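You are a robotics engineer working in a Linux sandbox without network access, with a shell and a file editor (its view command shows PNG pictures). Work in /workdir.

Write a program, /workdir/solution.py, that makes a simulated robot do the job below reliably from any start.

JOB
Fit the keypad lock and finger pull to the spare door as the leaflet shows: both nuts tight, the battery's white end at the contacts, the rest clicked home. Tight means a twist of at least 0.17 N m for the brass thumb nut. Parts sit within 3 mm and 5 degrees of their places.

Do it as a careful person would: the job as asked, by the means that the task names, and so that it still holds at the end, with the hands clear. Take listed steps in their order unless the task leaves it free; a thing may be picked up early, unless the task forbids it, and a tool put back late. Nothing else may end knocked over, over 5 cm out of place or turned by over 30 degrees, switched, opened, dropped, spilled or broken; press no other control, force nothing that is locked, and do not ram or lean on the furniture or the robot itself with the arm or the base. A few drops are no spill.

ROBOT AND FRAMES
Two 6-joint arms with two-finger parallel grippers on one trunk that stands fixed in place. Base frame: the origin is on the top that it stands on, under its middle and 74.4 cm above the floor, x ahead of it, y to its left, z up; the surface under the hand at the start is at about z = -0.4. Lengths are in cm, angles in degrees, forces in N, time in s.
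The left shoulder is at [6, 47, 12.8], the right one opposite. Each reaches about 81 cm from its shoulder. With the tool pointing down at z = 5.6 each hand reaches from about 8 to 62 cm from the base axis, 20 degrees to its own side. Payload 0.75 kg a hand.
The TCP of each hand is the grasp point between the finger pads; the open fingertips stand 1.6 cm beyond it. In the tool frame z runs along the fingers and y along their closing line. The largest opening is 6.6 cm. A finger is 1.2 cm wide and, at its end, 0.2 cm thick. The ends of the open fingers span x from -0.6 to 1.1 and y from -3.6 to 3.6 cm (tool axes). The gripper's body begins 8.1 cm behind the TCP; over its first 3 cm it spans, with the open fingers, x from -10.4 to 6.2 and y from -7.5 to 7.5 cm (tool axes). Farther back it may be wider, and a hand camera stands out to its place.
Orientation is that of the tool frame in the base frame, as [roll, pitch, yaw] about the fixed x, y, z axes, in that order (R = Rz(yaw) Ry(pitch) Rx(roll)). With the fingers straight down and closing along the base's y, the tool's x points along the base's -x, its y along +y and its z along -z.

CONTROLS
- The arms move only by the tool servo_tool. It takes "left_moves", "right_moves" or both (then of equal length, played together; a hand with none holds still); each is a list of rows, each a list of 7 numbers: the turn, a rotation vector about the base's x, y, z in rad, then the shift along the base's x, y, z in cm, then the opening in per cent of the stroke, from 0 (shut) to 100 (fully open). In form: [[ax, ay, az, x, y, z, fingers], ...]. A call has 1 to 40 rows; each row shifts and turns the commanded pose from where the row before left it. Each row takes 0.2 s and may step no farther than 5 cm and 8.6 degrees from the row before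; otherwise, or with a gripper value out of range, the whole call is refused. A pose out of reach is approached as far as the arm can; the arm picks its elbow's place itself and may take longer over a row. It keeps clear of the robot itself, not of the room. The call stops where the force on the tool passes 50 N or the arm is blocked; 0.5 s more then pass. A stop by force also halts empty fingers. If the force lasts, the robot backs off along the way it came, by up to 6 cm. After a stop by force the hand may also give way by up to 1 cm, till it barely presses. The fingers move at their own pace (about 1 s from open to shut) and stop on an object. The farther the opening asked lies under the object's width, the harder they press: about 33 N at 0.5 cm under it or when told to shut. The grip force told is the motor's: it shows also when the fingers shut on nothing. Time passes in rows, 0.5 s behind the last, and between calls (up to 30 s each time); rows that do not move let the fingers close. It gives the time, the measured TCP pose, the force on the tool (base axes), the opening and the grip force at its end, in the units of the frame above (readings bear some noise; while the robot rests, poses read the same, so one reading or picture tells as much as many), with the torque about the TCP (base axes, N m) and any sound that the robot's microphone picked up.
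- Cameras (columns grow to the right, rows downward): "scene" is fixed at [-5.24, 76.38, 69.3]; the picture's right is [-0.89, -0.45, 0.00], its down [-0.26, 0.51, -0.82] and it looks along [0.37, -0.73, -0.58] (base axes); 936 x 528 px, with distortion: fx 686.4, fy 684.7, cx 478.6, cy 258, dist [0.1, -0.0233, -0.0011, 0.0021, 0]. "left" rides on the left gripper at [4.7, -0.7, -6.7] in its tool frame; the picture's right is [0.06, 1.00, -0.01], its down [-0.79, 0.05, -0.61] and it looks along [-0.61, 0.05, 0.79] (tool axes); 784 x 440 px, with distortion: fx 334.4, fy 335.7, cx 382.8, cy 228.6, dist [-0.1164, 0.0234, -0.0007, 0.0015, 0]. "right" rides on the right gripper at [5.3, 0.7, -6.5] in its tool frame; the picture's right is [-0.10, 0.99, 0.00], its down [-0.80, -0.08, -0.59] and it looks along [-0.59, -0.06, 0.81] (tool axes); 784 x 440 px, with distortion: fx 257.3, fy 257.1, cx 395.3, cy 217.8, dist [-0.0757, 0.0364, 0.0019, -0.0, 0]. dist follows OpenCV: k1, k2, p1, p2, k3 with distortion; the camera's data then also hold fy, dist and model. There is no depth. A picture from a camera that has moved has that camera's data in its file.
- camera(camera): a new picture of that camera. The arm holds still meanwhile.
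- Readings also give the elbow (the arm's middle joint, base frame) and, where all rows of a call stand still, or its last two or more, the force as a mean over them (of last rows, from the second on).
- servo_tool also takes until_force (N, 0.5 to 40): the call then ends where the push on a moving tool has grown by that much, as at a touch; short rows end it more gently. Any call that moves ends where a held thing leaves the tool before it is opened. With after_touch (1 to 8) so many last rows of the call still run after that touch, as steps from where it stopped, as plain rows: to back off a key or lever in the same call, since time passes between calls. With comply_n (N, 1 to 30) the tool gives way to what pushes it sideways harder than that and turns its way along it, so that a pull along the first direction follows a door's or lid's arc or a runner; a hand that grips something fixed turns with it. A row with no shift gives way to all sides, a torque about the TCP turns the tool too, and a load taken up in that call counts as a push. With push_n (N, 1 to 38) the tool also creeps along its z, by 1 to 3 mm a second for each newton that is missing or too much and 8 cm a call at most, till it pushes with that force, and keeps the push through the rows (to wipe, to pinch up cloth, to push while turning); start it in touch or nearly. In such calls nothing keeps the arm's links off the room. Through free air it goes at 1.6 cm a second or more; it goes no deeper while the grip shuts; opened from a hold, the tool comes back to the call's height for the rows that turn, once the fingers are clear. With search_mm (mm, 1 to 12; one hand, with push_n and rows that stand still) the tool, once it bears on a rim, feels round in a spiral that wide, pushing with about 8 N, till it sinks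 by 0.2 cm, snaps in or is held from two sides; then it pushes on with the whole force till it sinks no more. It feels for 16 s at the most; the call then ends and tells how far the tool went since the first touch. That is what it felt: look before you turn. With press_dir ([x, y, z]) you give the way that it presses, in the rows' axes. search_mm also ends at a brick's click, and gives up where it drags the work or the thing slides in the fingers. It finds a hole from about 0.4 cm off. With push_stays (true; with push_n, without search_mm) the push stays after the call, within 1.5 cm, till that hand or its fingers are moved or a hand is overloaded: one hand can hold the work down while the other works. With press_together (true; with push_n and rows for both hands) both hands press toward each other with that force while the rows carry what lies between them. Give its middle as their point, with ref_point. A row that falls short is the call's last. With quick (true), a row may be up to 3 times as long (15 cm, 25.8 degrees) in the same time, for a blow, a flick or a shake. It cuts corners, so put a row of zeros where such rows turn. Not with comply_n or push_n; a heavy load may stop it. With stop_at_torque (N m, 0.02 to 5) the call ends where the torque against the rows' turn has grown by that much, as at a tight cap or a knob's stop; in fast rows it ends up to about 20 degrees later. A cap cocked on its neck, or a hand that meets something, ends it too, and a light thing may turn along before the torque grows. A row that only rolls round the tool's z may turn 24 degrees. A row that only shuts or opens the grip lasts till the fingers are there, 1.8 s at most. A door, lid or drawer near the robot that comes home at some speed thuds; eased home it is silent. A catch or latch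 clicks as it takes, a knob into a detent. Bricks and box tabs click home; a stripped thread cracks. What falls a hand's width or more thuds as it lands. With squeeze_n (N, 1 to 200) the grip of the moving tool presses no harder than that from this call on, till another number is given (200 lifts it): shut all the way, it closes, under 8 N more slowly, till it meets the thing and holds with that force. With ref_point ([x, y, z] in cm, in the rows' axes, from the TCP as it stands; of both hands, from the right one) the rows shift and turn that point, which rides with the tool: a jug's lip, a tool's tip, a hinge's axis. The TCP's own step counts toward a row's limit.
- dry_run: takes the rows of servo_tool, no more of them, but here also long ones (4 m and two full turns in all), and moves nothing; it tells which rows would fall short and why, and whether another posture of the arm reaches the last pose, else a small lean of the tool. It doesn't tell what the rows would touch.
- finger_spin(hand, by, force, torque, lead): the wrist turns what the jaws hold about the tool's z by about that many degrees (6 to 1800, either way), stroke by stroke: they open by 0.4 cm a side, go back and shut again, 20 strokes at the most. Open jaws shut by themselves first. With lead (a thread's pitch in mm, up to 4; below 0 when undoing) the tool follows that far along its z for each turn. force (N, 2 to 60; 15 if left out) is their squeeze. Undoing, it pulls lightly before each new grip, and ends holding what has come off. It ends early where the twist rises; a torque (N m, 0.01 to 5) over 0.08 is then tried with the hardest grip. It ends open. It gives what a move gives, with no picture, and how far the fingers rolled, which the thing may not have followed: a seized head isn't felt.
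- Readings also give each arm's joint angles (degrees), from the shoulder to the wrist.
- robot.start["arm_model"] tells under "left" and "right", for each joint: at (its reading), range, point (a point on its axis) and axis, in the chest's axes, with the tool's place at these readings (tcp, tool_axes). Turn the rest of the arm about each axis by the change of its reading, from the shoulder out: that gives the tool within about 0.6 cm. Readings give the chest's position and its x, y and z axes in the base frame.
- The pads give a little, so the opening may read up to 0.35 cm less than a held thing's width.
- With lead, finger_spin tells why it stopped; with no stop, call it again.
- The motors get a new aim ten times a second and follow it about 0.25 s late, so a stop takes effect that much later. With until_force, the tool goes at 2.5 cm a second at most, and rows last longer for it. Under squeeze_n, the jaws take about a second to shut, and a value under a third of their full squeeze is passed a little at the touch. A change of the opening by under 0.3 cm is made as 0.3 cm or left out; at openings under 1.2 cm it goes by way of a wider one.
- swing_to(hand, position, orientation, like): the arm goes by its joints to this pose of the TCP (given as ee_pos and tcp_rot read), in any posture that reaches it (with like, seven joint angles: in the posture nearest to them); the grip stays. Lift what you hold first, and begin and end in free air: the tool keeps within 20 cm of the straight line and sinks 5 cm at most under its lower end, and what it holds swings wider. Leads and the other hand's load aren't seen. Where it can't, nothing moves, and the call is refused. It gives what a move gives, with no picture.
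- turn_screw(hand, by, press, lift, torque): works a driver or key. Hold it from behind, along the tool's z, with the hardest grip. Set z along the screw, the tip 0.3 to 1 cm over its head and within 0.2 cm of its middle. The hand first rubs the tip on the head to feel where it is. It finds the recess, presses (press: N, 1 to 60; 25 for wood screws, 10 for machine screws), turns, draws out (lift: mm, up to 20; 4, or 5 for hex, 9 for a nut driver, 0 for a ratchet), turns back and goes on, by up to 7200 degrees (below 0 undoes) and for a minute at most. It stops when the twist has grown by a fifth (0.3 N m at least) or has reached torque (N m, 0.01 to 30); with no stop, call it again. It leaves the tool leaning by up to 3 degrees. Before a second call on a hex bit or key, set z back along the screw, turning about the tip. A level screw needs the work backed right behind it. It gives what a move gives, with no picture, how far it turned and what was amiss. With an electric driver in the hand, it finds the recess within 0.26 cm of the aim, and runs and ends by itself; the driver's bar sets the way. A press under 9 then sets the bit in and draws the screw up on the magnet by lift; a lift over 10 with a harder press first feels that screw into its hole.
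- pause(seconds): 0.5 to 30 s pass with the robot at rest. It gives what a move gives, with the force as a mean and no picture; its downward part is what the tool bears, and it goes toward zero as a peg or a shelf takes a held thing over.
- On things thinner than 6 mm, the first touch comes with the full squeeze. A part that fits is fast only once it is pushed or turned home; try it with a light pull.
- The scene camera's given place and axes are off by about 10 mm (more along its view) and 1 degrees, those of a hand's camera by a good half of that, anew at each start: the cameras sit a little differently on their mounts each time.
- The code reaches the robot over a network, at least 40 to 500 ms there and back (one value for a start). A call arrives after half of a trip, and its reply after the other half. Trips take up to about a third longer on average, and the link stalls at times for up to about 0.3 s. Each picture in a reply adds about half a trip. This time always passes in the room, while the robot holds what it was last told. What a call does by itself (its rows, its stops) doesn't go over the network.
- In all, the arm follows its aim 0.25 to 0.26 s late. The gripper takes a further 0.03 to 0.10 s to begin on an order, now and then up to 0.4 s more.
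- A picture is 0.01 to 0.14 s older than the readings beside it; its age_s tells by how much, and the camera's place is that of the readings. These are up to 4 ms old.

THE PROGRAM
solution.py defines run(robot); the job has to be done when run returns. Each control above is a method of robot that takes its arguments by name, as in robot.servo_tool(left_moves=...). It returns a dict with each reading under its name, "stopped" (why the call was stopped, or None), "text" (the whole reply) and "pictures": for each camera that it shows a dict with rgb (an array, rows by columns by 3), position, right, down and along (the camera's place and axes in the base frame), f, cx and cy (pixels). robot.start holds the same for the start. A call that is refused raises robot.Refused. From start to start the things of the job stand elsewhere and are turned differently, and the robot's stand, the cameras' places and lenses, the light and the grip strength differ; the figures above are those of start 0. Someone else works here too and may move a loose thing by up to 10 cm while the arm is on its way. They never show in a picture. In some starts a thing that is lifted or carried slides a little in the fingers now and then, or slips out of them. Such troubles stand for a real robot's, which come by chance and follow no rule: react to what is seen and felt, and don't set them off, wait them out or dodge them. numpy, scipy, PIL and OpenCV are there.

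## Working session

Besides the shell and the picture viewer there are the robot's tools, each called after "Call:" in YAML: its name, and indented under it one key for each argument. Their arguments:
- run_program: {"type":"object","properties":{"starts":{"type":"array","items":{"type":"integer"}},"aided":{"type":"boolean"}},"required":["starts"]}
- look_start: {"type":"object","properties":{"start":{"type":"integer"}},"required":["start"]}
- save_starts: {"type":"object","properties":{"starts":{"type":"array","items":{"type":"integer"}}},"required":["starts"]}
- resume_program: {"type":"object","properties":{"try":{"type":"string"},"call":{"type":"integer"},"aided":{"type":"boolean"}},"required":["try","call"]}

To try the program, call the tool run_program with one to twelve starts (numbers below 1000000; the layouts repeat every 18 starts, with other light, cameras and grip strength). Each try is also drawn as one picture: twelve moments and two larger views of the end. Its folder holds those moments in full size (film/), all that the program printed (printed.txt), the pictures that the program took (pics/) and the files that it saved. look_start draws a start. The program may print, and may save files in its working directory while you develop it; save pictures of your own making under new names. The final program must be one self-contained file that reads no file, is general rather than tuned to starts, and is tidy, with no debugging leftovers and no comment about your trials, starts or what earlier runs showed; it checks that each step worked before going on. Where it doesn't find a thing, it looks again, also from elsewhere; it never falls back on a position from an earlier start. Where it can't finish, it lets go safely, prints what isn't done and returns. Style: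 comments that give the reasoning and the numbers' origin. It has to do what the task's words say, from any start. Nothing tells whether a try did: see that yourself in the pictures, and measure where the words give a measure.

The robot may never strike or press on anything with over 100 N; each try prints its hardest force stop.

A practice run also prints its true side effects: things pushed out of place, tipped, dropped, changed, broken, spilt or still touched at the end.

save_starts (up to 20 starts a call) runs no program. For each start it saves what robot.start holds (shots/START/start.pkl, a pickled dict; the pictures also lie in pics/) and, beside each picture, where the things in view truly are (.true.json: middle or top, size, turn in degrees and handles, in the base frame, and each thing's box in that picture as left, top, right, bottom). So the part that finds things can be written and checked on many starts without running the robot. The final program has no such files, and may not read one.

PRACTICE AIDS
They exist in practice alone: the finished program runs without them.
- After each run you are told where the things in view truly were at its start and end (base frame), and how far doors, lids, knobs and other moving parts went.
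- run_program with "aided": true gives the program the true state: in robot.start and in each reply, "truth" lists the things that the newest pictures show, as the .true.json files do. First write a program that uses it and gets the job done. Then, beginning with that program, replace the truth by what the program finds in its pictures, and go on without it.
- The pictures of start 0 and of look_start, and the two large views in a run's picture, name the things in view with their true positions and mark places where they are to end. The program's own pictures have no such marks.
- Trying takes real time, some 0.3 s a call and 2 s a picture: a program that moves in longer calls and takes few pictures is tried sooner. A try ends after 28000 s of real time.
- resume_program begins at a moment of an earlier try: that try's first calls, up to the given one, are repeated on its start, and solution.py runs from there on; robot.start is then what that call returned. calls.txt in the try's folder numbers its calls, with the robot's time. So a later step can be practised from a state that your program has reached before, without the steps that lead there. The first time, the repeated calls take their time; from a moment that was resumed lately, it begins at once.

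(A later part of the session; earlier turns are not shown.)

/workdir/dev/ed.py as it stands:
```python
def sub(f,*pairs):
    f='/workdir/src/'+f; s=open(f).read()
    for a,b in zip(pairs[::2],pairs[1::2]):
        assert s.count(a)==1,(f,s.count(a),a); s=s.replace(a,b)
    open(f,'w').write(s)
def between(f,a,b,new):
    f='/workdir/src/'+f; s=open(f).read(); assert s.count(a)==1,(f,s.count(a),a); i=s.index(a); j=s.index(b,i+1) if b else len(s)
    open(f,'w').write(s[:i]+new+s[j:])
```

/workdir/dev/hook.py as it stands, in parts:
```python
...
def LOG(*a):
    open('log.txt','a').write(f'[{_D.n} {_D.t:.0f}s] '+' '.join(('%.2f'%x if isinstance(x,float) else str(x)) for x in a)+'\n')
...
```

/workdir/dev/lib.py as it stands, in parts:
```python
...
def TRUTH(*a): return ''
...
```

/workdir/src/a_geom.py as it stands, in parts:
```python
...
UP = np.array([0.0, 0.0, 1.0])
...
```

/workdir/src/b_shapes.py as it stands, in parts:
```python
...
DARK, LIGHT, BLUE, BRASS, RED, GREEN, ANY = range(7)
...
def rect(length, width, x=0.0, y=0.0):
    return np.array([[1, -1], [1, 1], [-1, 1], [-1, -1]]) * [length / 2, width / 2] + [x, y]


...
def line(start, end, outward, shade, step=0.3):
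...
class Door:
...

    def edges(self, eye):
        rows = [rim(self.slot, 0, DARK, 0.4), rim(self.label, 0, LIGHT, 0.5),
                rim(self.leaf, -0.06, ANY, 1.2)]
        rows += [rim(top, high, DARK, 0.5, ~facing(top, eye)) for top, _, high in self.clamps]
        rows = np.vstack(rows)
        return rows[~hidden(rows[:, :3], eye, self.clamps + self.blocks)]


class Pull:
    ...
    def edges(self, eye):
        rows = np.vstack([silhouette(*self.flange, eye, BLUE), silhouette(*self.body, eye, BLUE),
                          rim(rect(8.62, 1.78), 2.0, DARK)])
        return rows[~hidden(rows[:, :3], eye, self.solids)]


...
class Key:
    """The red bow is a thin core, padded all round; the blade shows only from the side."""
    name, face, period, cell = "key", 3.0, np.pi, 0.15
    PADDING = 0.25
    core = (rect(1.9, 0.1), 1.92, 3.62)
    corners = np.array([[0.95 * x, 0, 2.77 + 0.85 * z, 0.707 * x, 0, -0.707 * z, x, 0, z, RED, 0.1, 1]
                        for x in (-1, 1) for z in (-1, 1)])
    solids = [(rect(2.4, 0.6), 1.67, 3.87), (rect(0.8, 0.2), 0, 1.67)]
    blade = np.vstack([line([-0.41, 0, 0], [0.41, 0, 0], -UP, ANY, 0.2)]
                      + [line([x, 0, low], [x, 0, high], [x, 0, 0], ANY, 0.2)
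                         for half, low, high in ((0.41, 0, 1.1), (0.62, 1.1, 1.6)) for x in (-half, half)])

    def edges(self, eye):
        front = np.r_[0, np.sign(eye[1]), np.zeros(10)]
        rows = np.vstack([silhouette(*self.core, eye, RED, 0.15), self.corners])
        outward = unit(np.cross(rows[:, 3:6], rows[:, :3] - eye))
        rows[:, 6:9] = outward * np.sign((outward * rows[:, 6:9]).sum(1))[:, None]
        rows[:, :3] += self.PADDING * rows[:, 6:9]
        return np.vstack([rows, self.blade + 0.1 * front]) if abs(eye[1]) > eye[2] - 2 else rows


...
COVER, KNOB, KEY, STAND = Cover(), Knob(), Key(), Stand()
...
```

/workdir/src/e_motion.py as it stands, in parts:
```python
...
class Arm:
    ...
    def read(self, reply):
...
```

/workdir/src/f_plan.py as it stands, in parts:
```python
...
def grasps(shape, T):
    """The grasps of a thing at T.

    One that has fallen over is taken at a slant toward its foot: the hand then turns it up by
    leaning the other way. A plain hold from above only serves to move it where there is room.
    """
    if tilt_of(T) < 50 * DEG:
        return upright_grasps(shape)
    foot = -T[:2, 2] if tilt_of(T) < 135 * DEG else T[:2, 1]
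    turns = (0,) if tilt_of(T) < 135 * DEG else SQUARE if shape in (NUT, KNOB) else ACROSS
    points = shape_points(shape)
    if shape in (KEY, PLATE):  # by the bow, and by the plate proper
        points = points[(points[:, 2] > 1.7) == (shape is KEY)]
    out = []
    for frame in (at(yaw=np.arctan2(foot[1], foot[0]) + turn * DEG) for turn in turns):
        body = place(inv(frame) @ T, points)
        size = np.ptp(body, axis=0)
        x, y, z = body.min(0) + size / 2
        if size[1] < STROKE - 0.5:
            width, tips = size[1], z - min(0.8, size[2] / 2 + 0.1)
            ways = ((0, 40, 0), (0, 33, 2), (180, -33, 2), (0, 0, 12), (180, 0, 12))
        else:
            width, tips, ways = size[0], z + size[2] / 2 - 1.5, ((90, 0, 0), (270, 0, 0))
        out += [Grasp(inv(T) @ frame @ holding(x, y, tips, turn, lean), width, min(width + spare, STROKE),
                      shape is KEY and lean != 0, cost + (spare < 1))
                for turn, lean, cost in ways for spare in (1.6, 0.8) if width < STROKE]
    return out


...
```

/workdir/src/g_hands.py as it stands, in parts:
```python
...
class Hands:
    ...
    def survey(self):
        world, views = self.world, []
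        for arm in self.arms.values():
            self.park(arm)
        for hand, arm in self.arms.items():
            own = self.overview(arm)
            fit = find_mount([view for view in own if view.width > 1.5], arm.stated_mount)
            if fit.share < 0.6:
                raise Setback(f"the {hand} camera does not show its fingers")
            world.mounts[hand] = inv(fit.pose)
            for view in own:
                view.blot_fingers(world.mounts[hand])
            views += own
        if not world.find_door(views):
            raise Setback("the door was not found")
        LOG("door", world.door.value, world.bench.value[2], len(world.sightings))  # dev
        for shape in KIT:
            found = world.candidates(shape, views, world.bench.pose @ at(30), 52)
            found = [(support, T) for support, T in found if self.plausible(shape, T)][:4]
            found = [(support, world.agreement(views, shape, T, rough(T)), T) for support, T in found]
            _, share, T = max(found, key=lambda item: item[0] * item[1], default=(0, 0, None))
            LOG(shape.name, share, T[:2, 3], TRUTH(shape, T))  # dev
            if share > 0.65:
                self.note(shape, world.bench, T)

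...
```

```bash
cd /workdir && cat src/h_job.py; cat dev/hook.py; cat dev/lg.sh; cat dev/ed.py
```

```text
# ------------------------------------------------------------------------------------------
# The job, in the leaflet's order.
# ------------------------------------------------------------------------------------------


class Seat(NamedTuple):
    """Where a part goes. Heights are those of the part above its final place."""
    parent: Spot
    local: np.ndarray  # the part's final pose on the parent
    mouth: float  # the height at which a part that is off to one side is stopped
    clear: float  # the height from which it is free to move sideways
    rest: float = 0  # the height down to which the fingers can bring it
    thumb: tuple = None  # if it clicks home: a point on it where a fingertip may press

    @property
    def pose(self):
        return self.parent.pose @ self.local


PLAY = 0.08  # about half of what the lead-ins of the kit's parts take up
# The aims of successive tries, round where the seat is seen.
NUDGES = 0.13 * np.array([(0, 0), (0, 0), (1, 0), (-1, 0), (0, 1), (0, -1), (0, 0), (2, 0), (-2, 0)])
PUSHES = (10, 17, 24, 30, 35, 40)  # N; a catch takes 32 at most, and the arm stops at 50
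SWING = 38 * DEG  # to each side; farther round, a finger meets the spindle or the contacts
TIGHT = 0.17  # N m, as the job asks


class Job(Hands):
    def __init__(self, robot):
        super().__init__(robot)
        self.stand_home = None  # where the key's stand belongs, while it is away from there
        self.direct = False  # whether the latest grasp is one in which the thing can be fitted

    def attempt(self, step, *arguments):
        """Does a step, and after a setback backs off and does it anew."""
        for tries in range(8):
            try:
                return step(*arguments)
            except Setback as setback:
                why = str(setback)
                print(f"Trying again: {why}.")
                LOG("  !!", why)  # dev
                self.back_off(keep=tries % 2 == 0)
        raise Impasse(why)

    def back_off(self, keep=False):
        """Lifts both hands clear. A part that is not to be kept in hand is set down on the door."""
        for arm in self.arms.values():
            try:
                arm.relax()
                if not arm.held and arm.width > arm.opening + 0.2:
                    self.let_go(arm)
                arm.rise(min(arm.tool[2, 3] + 4, self.world.bench.pose[2, 3] + 18), 0.5)
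                if arm.held and not keep:
                    self.put(arm, self.world.door, self.relay_pose(arm))
            except Setback as why:
                print(f"While backing off, {why}.")
                LOG("  !!! backing off", why)  # dev

    def choose(self, spot, goals):
        """The arm and grasp to take a thing with, and whether they also bring it to a goal."""
        room, choices = Room(self.world, [spot] + self.mates(spot.shape)), []
        for arm, grasp in product(self.arms.values(), grasps(spot.shape, spot.pose)):
            cost = grasp_cost(room, arm.hand, spot.shape, spot.pose, grasp)
            if cost < np.inf:
                there = min(strain(arm.hand, at(z=4) @ T @ grasp.tool) for T in goals)
                direct = grasp.fits and there < np.inf
                detour = 20 if spot.parent is self.world.door else 7
                choices.append((cost + (there + grasp.cost if direct else detour), arm, grasp, direct))
        for _, arm, grasp, direct in sorted(choices, key=lambda choice: choice[0])[:60]:
            slide = self.slide_for(arm, spot, grasp)
            if slide is not None and arm.can_reach(spot.pose @ grasp.tool):
                return arm, grasp, direct
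        self.lose(spot, "cannot be got from where it lies")

    def slide_for(self, arm, spot, grasp):
        """The way out from under the door; if need be, one that nudges other parts of the kit."""
        if spot.parent is self.world.door or spot.shape is KEY and tilt_of(spot.pose) < 1:
            return []
        for nudged in ([], self.loose(NUT, KNOB, BATTERY), self.loose(NUT, KNOB, BATTERY, COVER, PLATE)):
            room = Room(self.world, [spot] + self.mates(spot.shape) + nudged)
            slide = way_out(room, arm.hand, spot.shape, spot.pose, grasp)
            if slide is not None:
                return slide
        return None

    def relay_pose(self, arm):
        """A free place on the door that both arms reach, with the held thing as upright as may be."""
        world, room, shape, choices = self.world, Room(self.world), arm.held, []
        hanging = DOWN @ arm.grip
        axis = unit(np.cross(hanging[:3, 2], UP))
        for turn in np.linspace((tilt_of(hanging) + 15 * DEG) % (90 * DEG) - 15 * DEG, 0, 20):
            lying = resting(shape, rot(axis * turn) @ hanging[:3, :3])
            if place(lying @ inv(arm.grip), BODY_POINTS)[:, 2].min() > 1:
                break
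        if abs(axis[0]) > 0.9 and abs(tilt_of(hanging) - 90 * DEG) < 35 * DEG:
            lying = resting(shape, rot(axis * 55 * DEG) @ hanging[:3, :3])  # a long thing, sideways
        points = place(lying, shape_points(shape))
        for x, y, turn in product((-14, -12, -10), range(-16, 10, 2), range(0, 360, 30)):
            local = at(x, y, 0, turn * DEG)
            T = world.door.pose @ local @ lying
            cost = strain(arm.hand, at(z=3) @ T @ inv(arm.grip))
            cost += max(norm(T[:2, 3] - shoulder[:2]) for shoulder in SHOULDER.values()) / 2
            cost += 2 * T[0, 2] * (T[2, 2] < 0.5)  # a fallen thing's foot should point away
            if cost < np.inf and place(local, points)[:, 0].min() > -16.5 + 2.5 * (T[2, 2] < 0.99):
                choices.append((cost, T))
        around = np.vstack([points * [1.3, 1.3, 1] + 0.15 * UP, np.c_[disc(8), np.full(24, 0.15)],
                            off_floor(place(lying @ inv(arm.grip), BODY_POINTS) - 2 * UP, 0)])
        for _, T in sorted(choices, key=lambda choice: choice[0]):
            if room.gap(place(T @ inv(lying), around)) > 0.1:
                return T
        raise Impasse("there is no free place on the door")

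    def fetch(self, shape, goals):
        """Ends with the thing lifted, in a hand that can bring it to one of these poses."""
        for arm in self.arms.values():
            if arm.held is shape and self.direct:
                return arm
            if arm.held:
                self.put(arm, self.world.door, self.relay_pose(arm))
        for _ in range(8):
            spot = self.locate(shape)
            arm, grasp, self.direct = self.choose(spot, goals)
            LOG(" fetch", shape.name, arm.hand, self.direct, spot.pose[:3, 3], TW(grasp.tool @ DOWN))  # dev
            if shape is KEY and not self.direct and tilt_of(spot.pose) < 1:
                # The key cannot stand by itself, so it changes hands together with its stand.
                spot = self.locate(STAND)
                arm, grasp, _ = self.choose(spot, [self.world.door.pose @ at(-12)])
            if self.pick_up(arm, spot, grasp):
                if self.direct:
                    return arm
                self.put(arm, self.world.door, self.relay_pose(arm))
        raise Setback(f"the {shape.name} could not be brought within reach")

    def pick_up(self, arm, spot, grasp):
        """Lifts a thing. False if it turns out to lie otherwise, or was only dragged clear."""
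        world, shape, was = self.world, spot.shape, spot.pose
        self.make_way_for(arm)
        arm.opening = STROKE
        view = self.lookout(arm, was @ grasp.tool, 7 + 0.65 * radius_of(shape))
        spot = self.spot_again(view, spot, 2.5) or self.spot_again(view, spot, 13) or self.lose(spot)
        room = Room(world, [spot] + self.mates(shape))
        slide = self.slide_for(arm, spot, grasp)
        if (miss(was, [1.5] * 3, 15 * DEG, spot.pose) > 1 or slide is None
                or grasp_cost(room, arm.hand, shape, spot.pose, grasp)
                > grasp_cost(room, arm.hand, shape, was, grasp) + 3):
            return False
        self.take(arm, spot, grasp)
        if shape is STAND and self.stand_home is None:
            self.stand_home = spot.level
        if slide:
            start = arm.tool
            arm.send([arm.reading] + [forward(arm.hand, arm.joints(move @ start))[0] for move in slide])
            LOG("   slid", len(slide) / 2, TW(inv(slide[-1] @ start) @ arm.tool), arm.force)  # dev
            if not grasp.width or norm((slide[-1] @ start - arm.tool)[:3, 3]) > 1.2:
                dragged = arm.tool @ inv(start) @ spot.pose
                self.note(shape, spot.parent, at(*dragged[:2, 3], was[2, 3], yaw_of(dragged)) @ spot.tilt)
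                arm.relax()
                self.let_go(arm, grasp.opening - arm.width)
                return False
        arm.rise(arm.tool[2, 3] + 2, 0.5)
        return True

    def fit(self, shape, seat):
        """Brings a part to its seat, presses it home if it clicks, and sees that it sits there."""
        LOG("==", shape.name)  # dev
        turns = np.arange(0, 359, shape.period / DEG) if shape.period else (0, 180, -25, 25, 155, 205)
        seats = [seat._replace(local=seat.local @ at(yaw=turn * DEG)) for turn in turns]
        arm = self.fetch(shape, [each.pose for each in seats])
        seat = min(seats, key=lambda each: strain(arm.hand, at(z=4) @ each.pose @ inv(arm.grip))
                   + 3 * abs(each.local[0, 1]))
        self.world.heard = ""
        self.lower_into(arm, seat)
        if seat.thumb and not seat.rest:
            self.push_home(arm, arm.grip[:3, 3])
        arm.relax()
        self.let_go(arm)
        for presses in range(4):
            clicked = "snap" in self.world.heard
            spot = self.inspect(arm, shape, seat, clicked)
            # A part that is seen to be down after two full pushes is home, though no click was heard.
            if clicked or not seat.thumb or presses > 1 and spot.value[2] < spot.guess[2] + 0.1:
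                return spot
            arm = self.attempt(self.press_on, spot.pose @ at(*seat.thumb))
            self.world.remove(self.fitted.pop())
        self.lose(spot)

    def lower_into(self, arm, seat):
        """Lowers the held part lightly, time and again, until it passes the mouth of its seat."""
        def offset():
            return inv(seat.pose) @ arm.tool @ arm.grip

        def miss_of(tool):
            turn = np.minimum(2 * DEG, [1, 0.15 / radius_of(arm.held), PLAY / radius_of(arm.held)])
            return miss(seat.pose @ hover, [PLAY, PLAY, 0.3], turn, tool @ arm.grip)

        self.travel(arm, at(z=seat.clear + 2.5) @ seat.pose @ inv(arm.grip))
        self.look(arm)
        # Going down, the hand strays about 0.7 mm from its shoulder; each try tells how far here.
        strays = [-0.07 * unit(place(inv(seat.pose), SHOULDER[arm.hand])[:2])]
        # Heights are seen to 0.3 cm only. So a part that stops half way counts as in only once
        # another try has shown the mouth to be well higher.
        deep = seat.rest + 0.3 * (seat.mouth - seat.rest) + 0.15 * bool(seat.thumb)
        for nudge in NUDGES:
            hover = at(*(nudge - np.mean(strays, axis=0)), seat.clear + 0.45)
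            for _ in range(3):
                arm.settle(seat.pose @ hover @ inv(arm.grip), miss_of, 4)
                self.look(arm)
                if miss_of(arm.tool) < 1.4:
                    break
            LOG("   above", nudge, TW(offset()), arm.force)  # dev
            above = offset()
            arm.sink(above[2, 3] - seat.mouth, seat.mouth - seat.rest + 0.1)
            strays.append(np.clip((offset() - above)[:2, 3], -0.15, 0.15))
            self.look(arm)
            height = offset()[2, 3]
            LOG("   down", TW(offset()), arm.force, TRUTH(arm.held, arm.tool @ arm.grip))  # dev
            deep = np.clip(height - 0.35, deep, seat.mouth - 0.1)
            if "snap" in self.world.heard or height < deep and norm(offset()[:2, 3]) < 0.45:
                return
            arm.relax()
            arm.shift([0, 0, seat.clear + 1.2 - offset()[2, 3]], 0.3)
        raise Setback(f"the {arm.held.name} does not go into its seat")

    def push_home(self, arm, point):
        """Presses ever harder on this point of the tool, until the catch is heard."""
        for force in PUSHES:
            if ("snap" in self.world.heard or norm(arm.force) > 41
                    or arm.press(point, [[0, 0, 4 - force]] + [[0, 0, -force]] * 4)):
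                break
        LOG("   pushed", arm.force, self.world.heard)  # dev

    def reach_onto(self, T, opening, swing=0):
        """Brings a hand's fingertips down to T, leaning outward only as far as its reach asks."""
        choices = []
        for arm, turn, lean in product(self.arms.values(), (0, np.pi), range(0, 15, 2)):
            axis = unit(np.cross(T[:3, 3] - SHOULDER[arm.hand], UP))
            tool = (pose(rot(axis * lean * DEG) @ T[:3, :3], T[:3, 3]) @ at(yaw=turn) @ DOWN
                    @ at(-PAD_X, 0, -TIP))
            cost = max(strain(arm.hand, at(z=1) @ tool @ at(yaw=side * swing)) for side in (-1, 1))
            choices.append((cost + lean, arm, tool))
        _, arm, tool = min(choices, key=lambda choice: choice[0])
        self.make_way_for(arm)
        arm.set_fingers(opening)
        self.travel(arm, tool @ at(z=-4))
        hover = tool @ at(z=-2.2)
        arm.settle(hover, partial(miss, hover, [0.2, 0.15, 0.4], 2 * DEG), 5)
        arm.shift(tool[:3, 2] * (inv(arm.tool) @ tool)[2, 3], 0.35)
        return arm, tool

    def press_on(self, T):
        arm, _ = self.reach_onto(at(z=-0.2) @ T, 0)
        self.push_home(arm, [0.35, 0, TIP])
        arm.relax()
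        arm.rise(arm.tool[2, 3] + 4, 0.5)
        return arm

    def inspect(self, arm, shape, seat, clicked):
        """Measures a part on its seat from two sides. One that does not sit there is sought anew."""
        world = self.world
        spot = world.add(shape, seat.parent, seat.pose @ at(z=0.6 * (shape is NUT)), (0.1, 0.1, 0.2, 0.03))
        self.fitted.append(spot)
        self.make_way_for(arm)
        tool = at(*spot.pose[:2, 3], spot.pose[2, 3] + shape.face, yaw_of(arm.tool @ DOWN)) @ DOWN
        arm.opening = STROKE
        views = [self.lookout(arm, tool @ at(yaw=turn * DEG * SIDE[arm.hand]), distance)
                 for distance, turn in ((7, 0), (10, 45))]
        share = max(world.sight(view, spot).share for view in views)
        LOG("  seated", shape.name, share, spot.value - spot.guess, TRUTH(shape, spot.pose))  # dev
        if not clicked and (share < 0.6 or norm((spot.value - spot.guess)[:3]) > 0.5):
            self.lose(self.fitted.pop())
        return spot

    def tighten(self, nut):
        """Runs a nut down in short strokes with a light grip, then draws it tight with a hard one."""
        opening = 3.4
        arm, tool = self.reach_onto(nut.parent.pose @ at(*nut.value[:2], Plate.TOP + 0.65), opening, SWING)
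        axis = arm.reading[:3, 2]  # one for all strokes, or the aim would come to lean
        frictions, stiff, tight = [], False, False
        for stroke in range(50):
            # The joints creep with every stroke, so the way back also brings the hand into line.
            drift = place(tool, [PAD_X, 0, 0]) - place(arm.tool, [PAD_X / 2, 0, 0])
            start = -SWING / 4 if stiff else -SWING
            arm.turn(axis * (start - yaw_of(inv(tool) @ arm.tool)), 0.25 * drift * (abs(drift) > 0.1))
            frictions.append(abs(arm.twist))
            arm.set_fingers(0, squeeze_n=200 if stiff else 16)
            if abs(arm.width - 2.4) > 0.3:
                break
            if stiff:
                stiff, tight = False, self.draw_tight(arm, axis, np.median(frictions))
            else:
                arm.turn(axis * (SWING - yaw_of(inv(tool) @ arm.tool)), stop_at_torque=0.5)
                # The thread takes some 29 strokes; after that the pads may be slipping unfelt.
                stiff = arm.twist > np.median(frictions) + 0.08 or stroke > 31
            if stroke % 12 == 0 or stiff: LOG("   stroke", stroke, TW(inv(tool) @ arm.tool), arm.force, arm.width, arm.twist)  # dev
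            if tight:
                break
            arm.set_fingers(opening, squeeze_n=200)
        arm.set_fingers(opening, squeeze_n=200)
        self.let_go(arm, 0)
        if not tight:
            raise Setback("the thumb nut did not come tight")

    def draw_tight(self, arm, axis, friction):
        """Keeps the wrist wound up against the nut. True if that takes the torque that is asked.

        The pads creep, so a quarter of the twist is gone by the time that it is read: a wrist
        wound up to twice the torque shows about one and a half times it.
        """
        twists = [0]
        for _ in range(14):
            arm.turn(axis * max(2 * TIGHT - twists[-1], 0.01) * 100 / STIFFNESS[5])
            twists.append(arm.twist - friction)
        LOG("   twist", np.array(twists), friction)  # dev
        return np.mean(twists[-8:]) > TIGHT + 0.02  # twice the noise of that mean

    def return_stand(self):
        if self.stand_home is not None:
            LOG("== return stand")  # dev
            self.put(self.fetch(STAND, [self.stand_home]), self.world.bench, self.stand_home)
            self.stand_home = None

    def assemble(self):
        """Does the leaflet's steps, and yields after each."""
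        self.attempt(self.survey)
        door = self.world.door
        fit = partial(self.attempt, self.fit)
        # The fingertips meet the door before the pull is down, so it is pressed in afterwards.
        yield fit(PULL, Seat(door, at(z=-1.55), 1.55, 1.55, 0.6, thumb=(0, 0, 0.45)))
        plate = fit(PLATE, Seat(door, at(0, Door.LOCK_Y), Door.STUD_TOP, Door.STUD_TOP))
        yield plate
        for x in (-Door.STUD_X, Door.STUD_X):
            # A nut drops over the stud's plain tip and rests on the thread, 0.6 cm up.
            nut = fit(NUT, Seat(plate, at(x, 0, Plate.TOP), 1.2, 1.2, 0.6))
            yield self.attempt(self.tighten, nut)
        yield fit(BATTERY, Seat(plate, at(Plate.FRAME_X, 0, Plate.TOP), 0.6, 0.7, thumb=(0, 0, 1.75)))
        yield fit(COVER, Seat(plate, at(z=0.3), 0.7, 1.5, thumb=(-1, 0, Cover.TOP)))
        knob = fit(KNOB, Seat(plate, at(Plate.SPINDLE_X, 0, 3.35), 1.05, 1.05, thumb=(0, 0.6, 2.5)))
        yield knob
        yield fit(KEY, Seat(knob, at(z=1.45), 1.05, 1.2, thumb=(0, 0, 3.85)))
        yield self.attempt(self.return_stand)


STEPS = ("finger pull", "lock plate", "near nut", "far nut", "battery", "keypad cover", "knob", "key",
         "key stand back in its place")


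def run(robot):
    job, done = Job(robot), 0
    try:
        for _ in job.assemble():
            done += 1
    except (Impasse, robot.Refused) as why:
        print(f"Stopping: {why}.")
        LOG("  !!!! stop", why)  # dev
    try:
        job.back_off()
        for arm in job.arms.values():
            job.park(arm)
    except (Setback, Impasse, robot.Refused) as why:
        print(f"The hands could not be parked: {why}.")
    print("Not done: " + ", ".join(STEPS[done:]) + "." if STEPS[done:] else "The lock and the pull are fitted.")
import pickle as _pk, time as _tm, traceback as _tb
np.set_printoptions(precision=2,suppress=True,linewidth=200)
class _D: n=0; t=0; log=[]; views=[]; truth={}; job=None; states=[]
def LOG(*a):
    open('log.txt','a').write(f'[{_D.n} {_D.t:.0f}s] '+' '.join(('%.2f'%x if isinstance(x,float) else str(x)) for x in a)+'\n')
def VIEW(v):
    v.n=_D.n; _D.views.append(dict(n=_D.n,hand=v.hand,joints=v.joints,width=v.width,holding=[(type(s).__name__,g) for s,g in v.holding],lens={k:x for k,x in v.lens.items() if k!='rgb'},truth=_D.now))
    if _D.job is not None and v.hand in _D.job.world.mounts:
        w=_D.job.world; _D.views[-1].update(camera=w.camera(v),mount=w.mounts[v.hand],present=[(type(s.shape).__name__,s.pose) for s in w.present])
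def TRUTH(shape,T):
    l=_D.truth.get(shape.name.split()[-1])
    if not l: return ''
    t=min(l,key=lambda t:norm(np.array(t['centre'][:2])-T[:2,3]))
    return f"truth-est {np.r_[t['centre'][:2],t['foot_top_z'][0]]-T[:3,3]} yaw {wrap((t['yaw']+90)*DEG-yaw_of(T),shape.period or 1e-4)/DEG:.1f} tilt {t['tilt']}"
def TW(T):
    t=to_twist(T); return f'{t[3:]} r{(t[:3]/DEG).round(1)}'
class _R:
    def __init__(s,r): s._r=r; s.start=r.start; s.Refused=r.Refused; s._k=set(r.start)|{'taken'}
    def __getattr__(s,n):
        def f(**a):
            _D.n+=1; r=getattr(s._r,n)(**a); _D.t=r.get('t',_D.t); _D.now=r.get('truth',[])
            o={}
            for t in _D.now: o.setdefault(t['name'].split()[-1],[]).append(t)
            _D.truth.update(o)
            _D.log.append((_D.n,n,a,{k:v for k,v in r.items() if k not in('pictures',)}))
            x=[l for l in r['text'].split('\n') if l and not l.startswith(('t:','left_','right_','chest ','taken','stops so far')) and 'allow a turn' not in l]
            if x and n!='camera' and 'every row' not in x[0]: LOG('      >',n,{k:v for k,v in a.items() if 'moves' not in k},' | '.join(x)[:400])
            return r
        return f
_run=run
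def run(robot):
    try: _run(_R(robot))
    except Exception: LOG(_tb.format_exc()); raise
    finally: LOG('cpu',_tm.process_time()); _pk.dump(dict(log=_D.log,views=_D.views),open('dev.pkl','wb'))
# lg.sh run from to [maxchars] : compact log between two patterns
sed -n "/$2/,/$3/p" /workdir/runs/$1/log.txt | grep -v "weak\|settle\|dry_run\|at grasp${X:+\\|$X}" | sed 's/ [0-9]*s\]/]/; s/  */ /g; s/\[ /[/g; s/ \]/]/g; s/0\././g; s/servo_tool//; s/; the commanded pose is now the measured one//' | cut -c1-${W:-150} | head -c ${4:-3000}
def sub(f,*pairs):
    f='/workdir/src/'+f; s=open(f).read()
    for a,b in zip(pairs[::2],pairs[1::2]):
        assert s.count(a)==1,(f,s.count(a),a); s=s.replace(a,b)
    open(f,'w').write(s)
def between(f,a,b,new):
    f='/workdir/src/'+f; s=open(f).read(); assert s.count(a)==1,(f,s.count(a),a); i=s.index(a); j=s.index(b,i+1) if b else len(s)
    open(f,'w').write(s[:i]+new+s[j:])
```

```bash
cd /workdir && cp -r src dev/src_ctx5 && python - <<'E'
exec(open('dev/ed.py').read())
between('b_shapes.py','    PADDING = 0.25','    def edges(self, eye):\n        front = np.r_','''    PADDING = 0.28
    core = (rect(1.83, 0.04), 1.78, 3.59)
    corners = np.array([[0.915 * x, 0, 2.685 + 0.905 * z, 0.707 * x, 0, -0.707 * z, x, 0, z, RED, 0.1, 1]
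                        for x in (-1, 1) for z in (-1, 1)])
    solids = [(rect(2.4, 0.6), 1.5, 3.87), (rect(0.8, 0.2), 0, 1.5)]
    blade = np.vstack([line([-0.41, 0, 0], [0.41, 0, 0], -UP, ANY, 0.2)]
                      + [line([x, 0, low], [x, 0, high], [x, 0, 0], ANY, 0.2)
                         for half, low, high in ((0.41, 0, 1.1), (0.62, 1.1, 1.5)) for x in (-half, half)])

''')
sub('f_plan.py','(points[:, 2] > 1.7) == (shape is KEY)','(points[:, 2] >= 1.5) == (shape is KEY)')
sub('g_hands.py','LOG(shape.name, share, T[:2, 3], TRUTH(shape, T))  # dev','LOG(shape.name, share, T is not None and (T[:2, 3], TRUTH(shape, T)))  # dev')
E
python dev/build.py
```

```text
(no output)
```

Call:
run_program:
  starts: [18,19,21,22,23,24]
  aided: true

```text
start 18: the program ran to its end; ended at 693 s after 341 calls; force stops 0; side effects: none; picture: runs/027_start18/film.png
truly, at the start (base frame, cm): lock plate middle [16.9, 31.3, 1.8], turned -61.0 degrees; blue finger pull middle [64.1, -20.5, 0.6], turned -114.0 degrees; brass thumb nut middle [43.7, -30.6, 0.3], turned -1.0 degrees; brass thumb nut middle [33.1, 27.3, 0.3], turned -107.0 degrees; green block battery middle [33.2, -35.2, 0.5], turned -122.0 degrees; keypad cover middle [2.9, 12.4, 1.2], turned 103.0 degrees; silver lock knob middle [21.4, -27.4, 0.9], turned -69.0 degrees; red master key middle [45.3, -37.5, 2.3], turned -72.0 degrees; keypad lock leaflet middle [58.6, 32.5, 13.1], turned -75.0 degrees; key stand middle [45.3, -37.5, 0.5], turned -67.0 degrees
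truly, at the end (base frame, cm): lock plate middle [33.6, 5.3, 6.6], turned -76.0 degrees; blue finger pull middle [34.8, 1.2, 2.9], turned -76.0 degrees; brass thumb nut middle [43.7, -30.6, 0.3], turned -1.0 degrees; green block battery middle [33.2, -35.2, 0.5], turned -122.0 degrees; keypad cover middle [2.9, 12.4, 1.2], turned 103.0 degrees; silver lock knob middle [21.4, -27.4, 0.9], turned -69.0 degrees; red master key middle [45.3, -37.5, 2.3], turned -72.0 degrees; key stand middle [45.3, -37.5, 0.5], turned -67.0 degrees; keypad lock leaflet middle [58.6, 32.5, 13.1], turned -75.0 degrees
Trying again: the right arm was stopped on its way.
Trying again: the lock plate has slipped from the fingers.
solution.py:643: RuntimeWarning: invalid value encountered in scalar divide
  return total.max() / len(rows), at(*(best - cells) * self.cell) @ T
Trying again: the fingers did not get round the lock plate.
Trying again: the fingers did not get round the lock plate.
Trying again: the fingers did not get round the lock plate.
Trying again: the fingers did not get round the lock plate.
Trying again: the fingers did not get round the lock plate.
Trying again: the fingers did not get round the lock plate.
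Trying again: the fingers did not get round the lock plate.
Stopping: the fingers did not get round the lock plate.
Not done: lock plate, near nut, far nut, battery, keypad cover, knob, key, key stand back in its place.

start 19: the program ran to its end; ended at 2649 s after 1461 calls; force stops 0; side effects: none; picture: runs/027_start19/film.png
truly, at the start (base frame, cm): lock plate middle [37.4, 15.1, 1.5], turned 105.0 degrees; blue finger pull middle [53.2, -31.8, 0.3], turned -78.0 degrees; brass thumb nut middle [9.6, -24.1, 0.0], turned 8.0 degrees; brass thumb nut middle [28.8, -26.9, 0.0], turned 20.0 degrees; green block battery middle [39.2, 26.5, 0.2], turned -137.0 degrees; keypad cover middle [8.2, 29.9, 0.9], turned 130.0 degrees; silver lock knob middle [14.4, -26.9, 0.6], turned -179.0 degrees; red master key middle [22.3, -43.3, 2.0], turned 77.0 degrees; key stand middle [22.3, -43.3, 0.2], turned -103.0 degrees; keypad lock leaflet middle [66.3, 22.7, 13.6], turned -91.0 degrees
truly, at the end (base frame, cm): lock plate middle [36.5, 7.2, 5.3], turned -92.0 degrees; blue finger pull middle [36.3, -0.4, 2.7], turned -91.0 degrees; keypad cover middle [36.5, 7.2, 5.0], turned -91.0 degrees; silver lock knob middle [33.1, 7.2, 7.8], turned -91.0 degrees; red master key middle [33.1, 7.2, 9.9], turned 89.0 degrees; key stand middle [22.4, -43.2, 0.2], turned -104.0 degrees
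Trying again: the thumb nut does not go into its seat.
Trying again: the thumb nut is not under the hand.
Trying again: the key cannot be got from where it lies.
Trying again: the right arm was stopped: out of reach.
The lock and the pull are fitted.

start 21: the program ran to its end; ended at 1658 s after 949 calls; force stops 0; side effects: none; picture: runs/027_start21/film.png
truly, at the start (base frame, cm): lock plate middle [30.3, 18.4, 1.4], turned -112.0 degrees; blue finger pull middle [36.1, -23.2, 0.2], turned 36.0 degrees; brass thumb nut middle [38.4, 29.9, -0.1], turned 31.0 degrees; brass thumb nut middle [20.6, -29.5, -0.1], turned -79.0 degrees; green block battery middle [12.3, -27.8, 0.1], turned 99.0 degrees; keypad cover middle [20.9, 30.9, 0.7], turned -100.0 degrees; silver lock knob middle [27.4, -23.2, 0.4], turned 105.0 degrees; red master key middle [22.5, -39.5, 1.8], turned 85.0 degrees; keypad lock leaflet middle [61.6, 16.9, 12.2], turned -88.0 degrees; key stand middle [22.5, -39.5, 0.1], turned -95.0 degrees
truly, at the end (base frame, cm): lock plate middle [32.1, 12.0, 5.2], turned -90.0 degrees; blue finger pull middle [32.0, 4.6, 2.5], turned -90.0 degrees; keypad cover middle [32.1, 12.0, 4.8], turned -90.0 degrees; silver lock knob middle [28.7, 12.0, 7.7], turned 90.0 degrees; red master key middle [28.7, 12.0, 9.8], turned 91.0 degrees; key stand middle [22.1, -39.8, 0.1], turned -95.0 degrees; keypad lock leaflet middle [61.6, 16.9, 12.2], turned -88.0 degrees
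The lock and the pull are fitted.

start 22: the program ran to its end; ended at 2427 s after 1492 calls; force stops 7, the hardest at 69 N; side effects: none; picture: runs/027_start22/film.png
truly, at the start (base frame, cm): lock plate middle [3.3, 30.0, 1.3], turned 71.0 degrees; blue finger pull middle [33.8, -32.7, 0.1], turned -142.0 degrees; brass thumb nut middle [16.9, -26.1, -0.2], turned -14.0 degrees; brass thumb nut middle [33.4, -18.4, -0.2], turned -9.0 degrees; green block battery middle [42.5, 33.7, -0.1], turned -15.0 degrees; keypad cover middle [31.4, 49.0, 0.6], turned 30.0 degrees; silver lock knob middle [12.1, -12.8, 0.3], turned -113.0 degrees; red master key middle [20.8, -31.8, 1.7], turned 97.0 degrees; keypad lock leaflet middle [60.2, 32.0, 11.8], turned -87.0 degrees; key stand middle [20.8, -31.8, 0.0], turned -83.0 degrees
truly, at the end (base frame, cm): lock plate middle [30.1, 14.5, 5.1], turned -85.0 degrees; blue finger pull middle [30.9, 7.1, 2.4], turned -84.0 degrees; keypad cover middle [30.1, 14.5, 4.7], turned -85.0 degrees; red master key middle [28.9, 25.0, -0.6], turned 121.0 degrees; keypad lock leaflet middle [60.2, 32.0, 11.8], turned -87.0 degrees
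Trying again: the thumb nut did not come tight.
Trying again: the key does not go into its seat.
Trying again: the key is no longer where it was.
Trying again: the fingers did not get round the key.
Trying again: the fingers did not get round the key.
Trying again: the fingers did not get round the key.
Trying again: the fingers did not get round the key.
Trying again: the fingers did not get round the key.
Trying again: the fingers did not get round the key.
Stopping: the fingers did not get round the key.
Not done: key, key stand back in its place.

start 23: the program ran to its end; ended at 2134 s after 1200 calls; force stops 0; side effects: none; picture: runs/027_start23/film.png
truly, at the start (base frame, cm): lock plate middle [30.2, 33.4, 1.4], turned -141.0 degrees; blue finger pull middle [48.2, -17.2, 0.2], turned -115.0 degrees; brass thumb nut middle [17.9, -18.0, -0.1], turned 38.0 degrees; brass thumb nut middle [16.9, -8.5, -0.1], turned -40.0 degrees; green block battery middle [46.6, 35.0, 0.1], turned 117.0 degrees; keypad cover middle [30.0, 50.5, 0.8], turned 80.0 degrees; silver lock knob middle [37.5, -32.7, 0.5], turned -139.0 degrees; red master key middle [31.4, -27.0, 1.9], turned 102.0 degrees; key stand middle [31.4, -27.0, 0.1], turned -78.0 degrees; keypad lock leaflet middle [64.3, 29.7, 13.3], turned -86.0 degrees
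truly, at the end (base frame, cm): lock plate middle [36.5, 18.4, 5.2], turned -85.0 degrees; blue finger pull middle [37.0, 10.9, 2.5], turned 95.0 degrees; keypad cover middle [36.5, 18.4, 4.9], turned -86.0 degrees; silver lock knob middle [33.1, 18.1, 7.7], turned -85.0 degrees; red master key middle [33.1, 18.1, 9.8], turned 94.0 degrees; key stand middle [31.3, -26.8, 0.1], turned -77.0 degrees; keypad lock leaflet middle [64.3, 29.7, 13.3], turned -86.0 degrees
Trying again: the thumb nut did not come tight.
The lock and the pull are fitted.

start 24: the program ran to its end; ended at 603 s after 341 calls; force stops 0; side effects: none; picture: runs/027_start24/film.png
truly, at the start (base frame, cm): lock plate middle [35.5, 7.6, 1.5], turned 130.0 degrees; blue finger pull middle [35.5, -50.4, 0.3], turned -7.0 degrees; brass thumb nut middle [4.6, -18.4, 0.0], turned 93.0 degrees; brass thumb nut middle [15.5, -29.5, 0.0], turned 38.0 degrees; green block battery middle [55.1, 12.1, 0.2], turned 16.0 degrees; keypad cover middle [40.5, 27.6, 0.9], turned 26.0 degrees; silver lock knob middle [20.0, -45.3, 0.6], turned -48.0 degrees; red master key middle [28.8, -40.3, 2.0], turned 90.0 degrees; key stand middle [28.8, -40.3, 0.2], turned -90.0 degrees; keypad lock leaflet middle [67.8, -2.3, 12.8], turned -100.0 degrees
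truly, at the end (base frame, cm): lock plate middle [37.0, 0.6, 5.3], turned -98.0 degrees; blue finger pull middle [35.9, -6.7, 2.6], turned 82.0 degrees; brass thumb nut middle [4.6, -18.4, 0.0], turned 93.0 degrees; brass thumb nut middle [15.5, -29.5, 0.0], turned 38.0 degrees; green block battery middle [55.1, 12.1, 0.2], turned 16.0 degrees; keypad cover middle [40.5, 27.6, 0.9], turned 26.0 degrees; silver lock knob middle [20.0, -45.3, 0.6], turned -48.0 degrees; red master key middle [28.8, -40.3, 2.0], turned 90.0 degrees; key stand middle [28.8, -40.3, 0.2], turned -90.0 degrees
Trying again: the thumb nut cannot be got from where it lies.
Trying again: the thumb nut cannot be got from where it lies.
Trying again: the thumb nut cannot be got from where it lies.
Trying again: the thumb nut cannot be got from where it lies.
Trying again: the thumb nut cannot be got from where it lies.
Trying again: the thumb nut cannot be got from where it lies.
Trying again: the thumb nut cannot be got from where it lies.
Trying again: the thumb nut cannot be got from where it lies.
Stopping: the thumb nut cannot be got from where it lies.
Not done: near nut, far nut, battery, keypad cover, knob, key, key stand back in its place.
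```

```bash
cd /workdir; sed -i 's/ s\/0\\\.\/\.\/g;/ s\/\\b0\\.\/.\/g;/' dev/lg.sh; cat dev/lg.sh; X='grip\|hover' bash dev/lg.sh 027_start18 '== finger' 'stop XX' 4500; grep "at grasp" runs/027_start18/log.txt | tail -3 | cut -c1-220
```

```text
# lg.sh run from to [maxchars] : compact log between two patterns
sed -n "/$2/,/$3/p" /workdir/runs/$1/log.txt | grep -v "weak\|settle\|dry_run\|at grasp${X:+\\|$X}" | sed 's/ [0-9]*s\]/]/; s/  */ /g; s/\[ /[/g; s/ \]/]/g; s/\b0\././g; s/servo_tool//; s/; the commanded pose is now the measured one//' | cut -c1-${W:-150} | head -c ${4:-3000}
[63] == finger pull
[64] fetch finger pull right True [65.21 -20.61 -.08] [-.26 . 2.91] r[. -24. .]
[68] again finger pull [(167, .95), (167, .95), (25, .12), (18, .09), (16, .08)]
[69] fetch finger pull right False [65.23 -20.38 -.] [-.54 -1.24 2.5] r[-37.4 . 176.1]
[73] again finger pull [(166, .85), (166, .85), (25, .12), (27, .14), (14, .08)]
[74] >  {} right hand out of reach, approached as far as the arm can: row 28 (row 28: the arm is stretched; short by .3 cm and 1.0 degrees)
[92] shut .60 [-.22 .28 .15] r[-.3 -.1 -.2] [-11.13 -5.65 .52]
[96] >  {} right hand out of reach, approached as far as the arm can: row 12 (row 12: the arm is stretched; short by 1.1 cm and 1.0 degrees)
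[96] !! the right arm was stopped on its way
[99] == finger pull
[107] put [.11 -.03 -.07] r[.1 -.2 .1] .00 [. 3.8 11.1]
[112] fetch finger pull left True [21.59 -.29 3.57] [.15 . 2.68] r[. . .]
[117] again finger pull [(167, 1.0), (167, 1.0), (24, .14), (21, .11), (13, .08)]
[125] shut 3.08 [-.07 .03 .04] r[-.1 -.4 -.2] [-.01 -.63 3.16]
[136] above [. .] [-.02 .12 2.04] r[-.2 -.1 .1] [-2.57 2.85 .53]
[146] down [.02 .05 .52] r[-.4 -.3 .1] [1.05 -2.92 7.2] truth-est [-.88 .05 -.15] yaw .1 tilt 1
[158] seated finger pull 1.00 [.02 -.03 .07 -.01] truth-est [-.9 .02 .03] yaw -.5 tilt 0
[167] >  {} heard: snap
[167] pushed [4.25 7.68 28.26] snap
[178] seated finger pull 1.00 [.01 .03 -.04 -.] truth-est [-.89 -.04 .06] yaw .2 tilt 0
[178] == lock plate
[179] fetch lock plate left True [17.74 31.31 -.39] [-3.41 -.15 3.98] r[-. -. -90.]
[185] again lock plate [(197, .99), (197, .99), (128, .73), (62, .28), (56, .3)]
[193] shut .76 [.05 .08 .07] r[-.1 -.1 -.] [1.32 -1.84 1.68]
[199] >  {} stopped in row 10 (left hand): the held thing left the tool
[199] SLIP lock plate .76 .00 [34.22 8.01 6.97]
[199] !! the lock plate has slipped from the fingers
[203] == lock plate
[215] search lock plate [34.22 8.01 3.36] [(92, 25), (57, 25), (54, 121), (51, 90), (48, 85), (43, 64)]
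[215] found [34.35 6.14 4.63] truth-est [-.75 -.84 -1.23] yaw .2 tilt 25
[216] fetch lock plate left True [34.35 6.14 4.63] [-3.41 .06 4.13] r[-9.4 -9.4 -89.6]
[220] again lock plate [(179, .92), (179, .92), (77, .36), (57, .37), (59, .27)]
[227] !! the fingers did not get round the lock plate
[231] == lock plate
[232] fetch lock plate left True [34.38 6.12 4.53] [-3.41 .06 4.13] r[-9.4 -9.4 -89.6]
[236] again lock plate [(193, .9), (193, .9), (69, .32), (67, .36), (88, .42)]
[243] !! the fingers did not get round the lock plate
[247] == lock plate
[248] fetch lock plate left True [34.38 6.12 4.5] [-3.41 .06 4.13] r[-9.4 -9.4 -89.6]
[252] again lock plate [(201, .93), (201, .93), (65, .36), (63, .29), (53, .26)]
[262] !! the fingers did not get round the lock plate
[266] == lock plate
[267] fetch lock plate left True [34.38 6.14 4.53] [-3.41 .06 4.13] r[-9.4 -9.4 -89.6]
[271] again lock plate [(190, .88), (190, .88), (66, .3), (54, .3), (72, .34)]
[278] !! the fingers did not get round the lock plate
[282] == lock plate
[283] fetch lock plate left True [34.38 6.12 4.53] [-3.41 .06 4.13] r[-9.4 -9.4 -89.6]
[287] again lock plate [(198, .92), (198, .92), (76, .35), (68, .37), (60, .28)]
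[297] !! the fingers did not get round the lock plate
[301] == lock plate
[302] fetch lock plate left True [34.37 6.14 4.57] [-3.41 .06 4.13] r[-9.4 -9.4 -89.6]
[306] again lock plate [(193, .9), (193, .9), (69, .32), (59, .33), (49, .23)]
[313] !! the fingers did not get round the lock plate
[316] == lock plate
[317] fetch lock plate left True [34.39 6.14 4.57] [-3.41 .06 4.13] r[-9.4 -9.4 -89.6]
[321] again lock plate [(197, .92), (197, .92), (65, .3), (64, .36), (50, .25)]
[334] !! the fingers did not get round the lock plate
[338] !!!! stop the fingers did not get round the lock plate
[341] cpu 185.81
[296 609s]    at grasp [-0.1  -0.05  0.89] r[0.  0.7 0.2] [ 4.4 -7.9  0.9] truth-est [-0.77 -0.84 -1.17] yaw 0.1 tilt 25
[312 638s]    at grasp [-0.11 -0.1   0.99] r[0.1 1.2 0.2] [ 4.3 -9.8  0.3] truth-est [-0.79 -0.84 -1.17] yaw 0.2 tilt 25
[333 676s]    at grasp [-0.19 -0.08  0.77] r[0.3 1.  0.3] [ 4.5 -8.4  0.6] truth-est [-0.78 -0.84 -1.17] yaw 0.1 tilt 25
```

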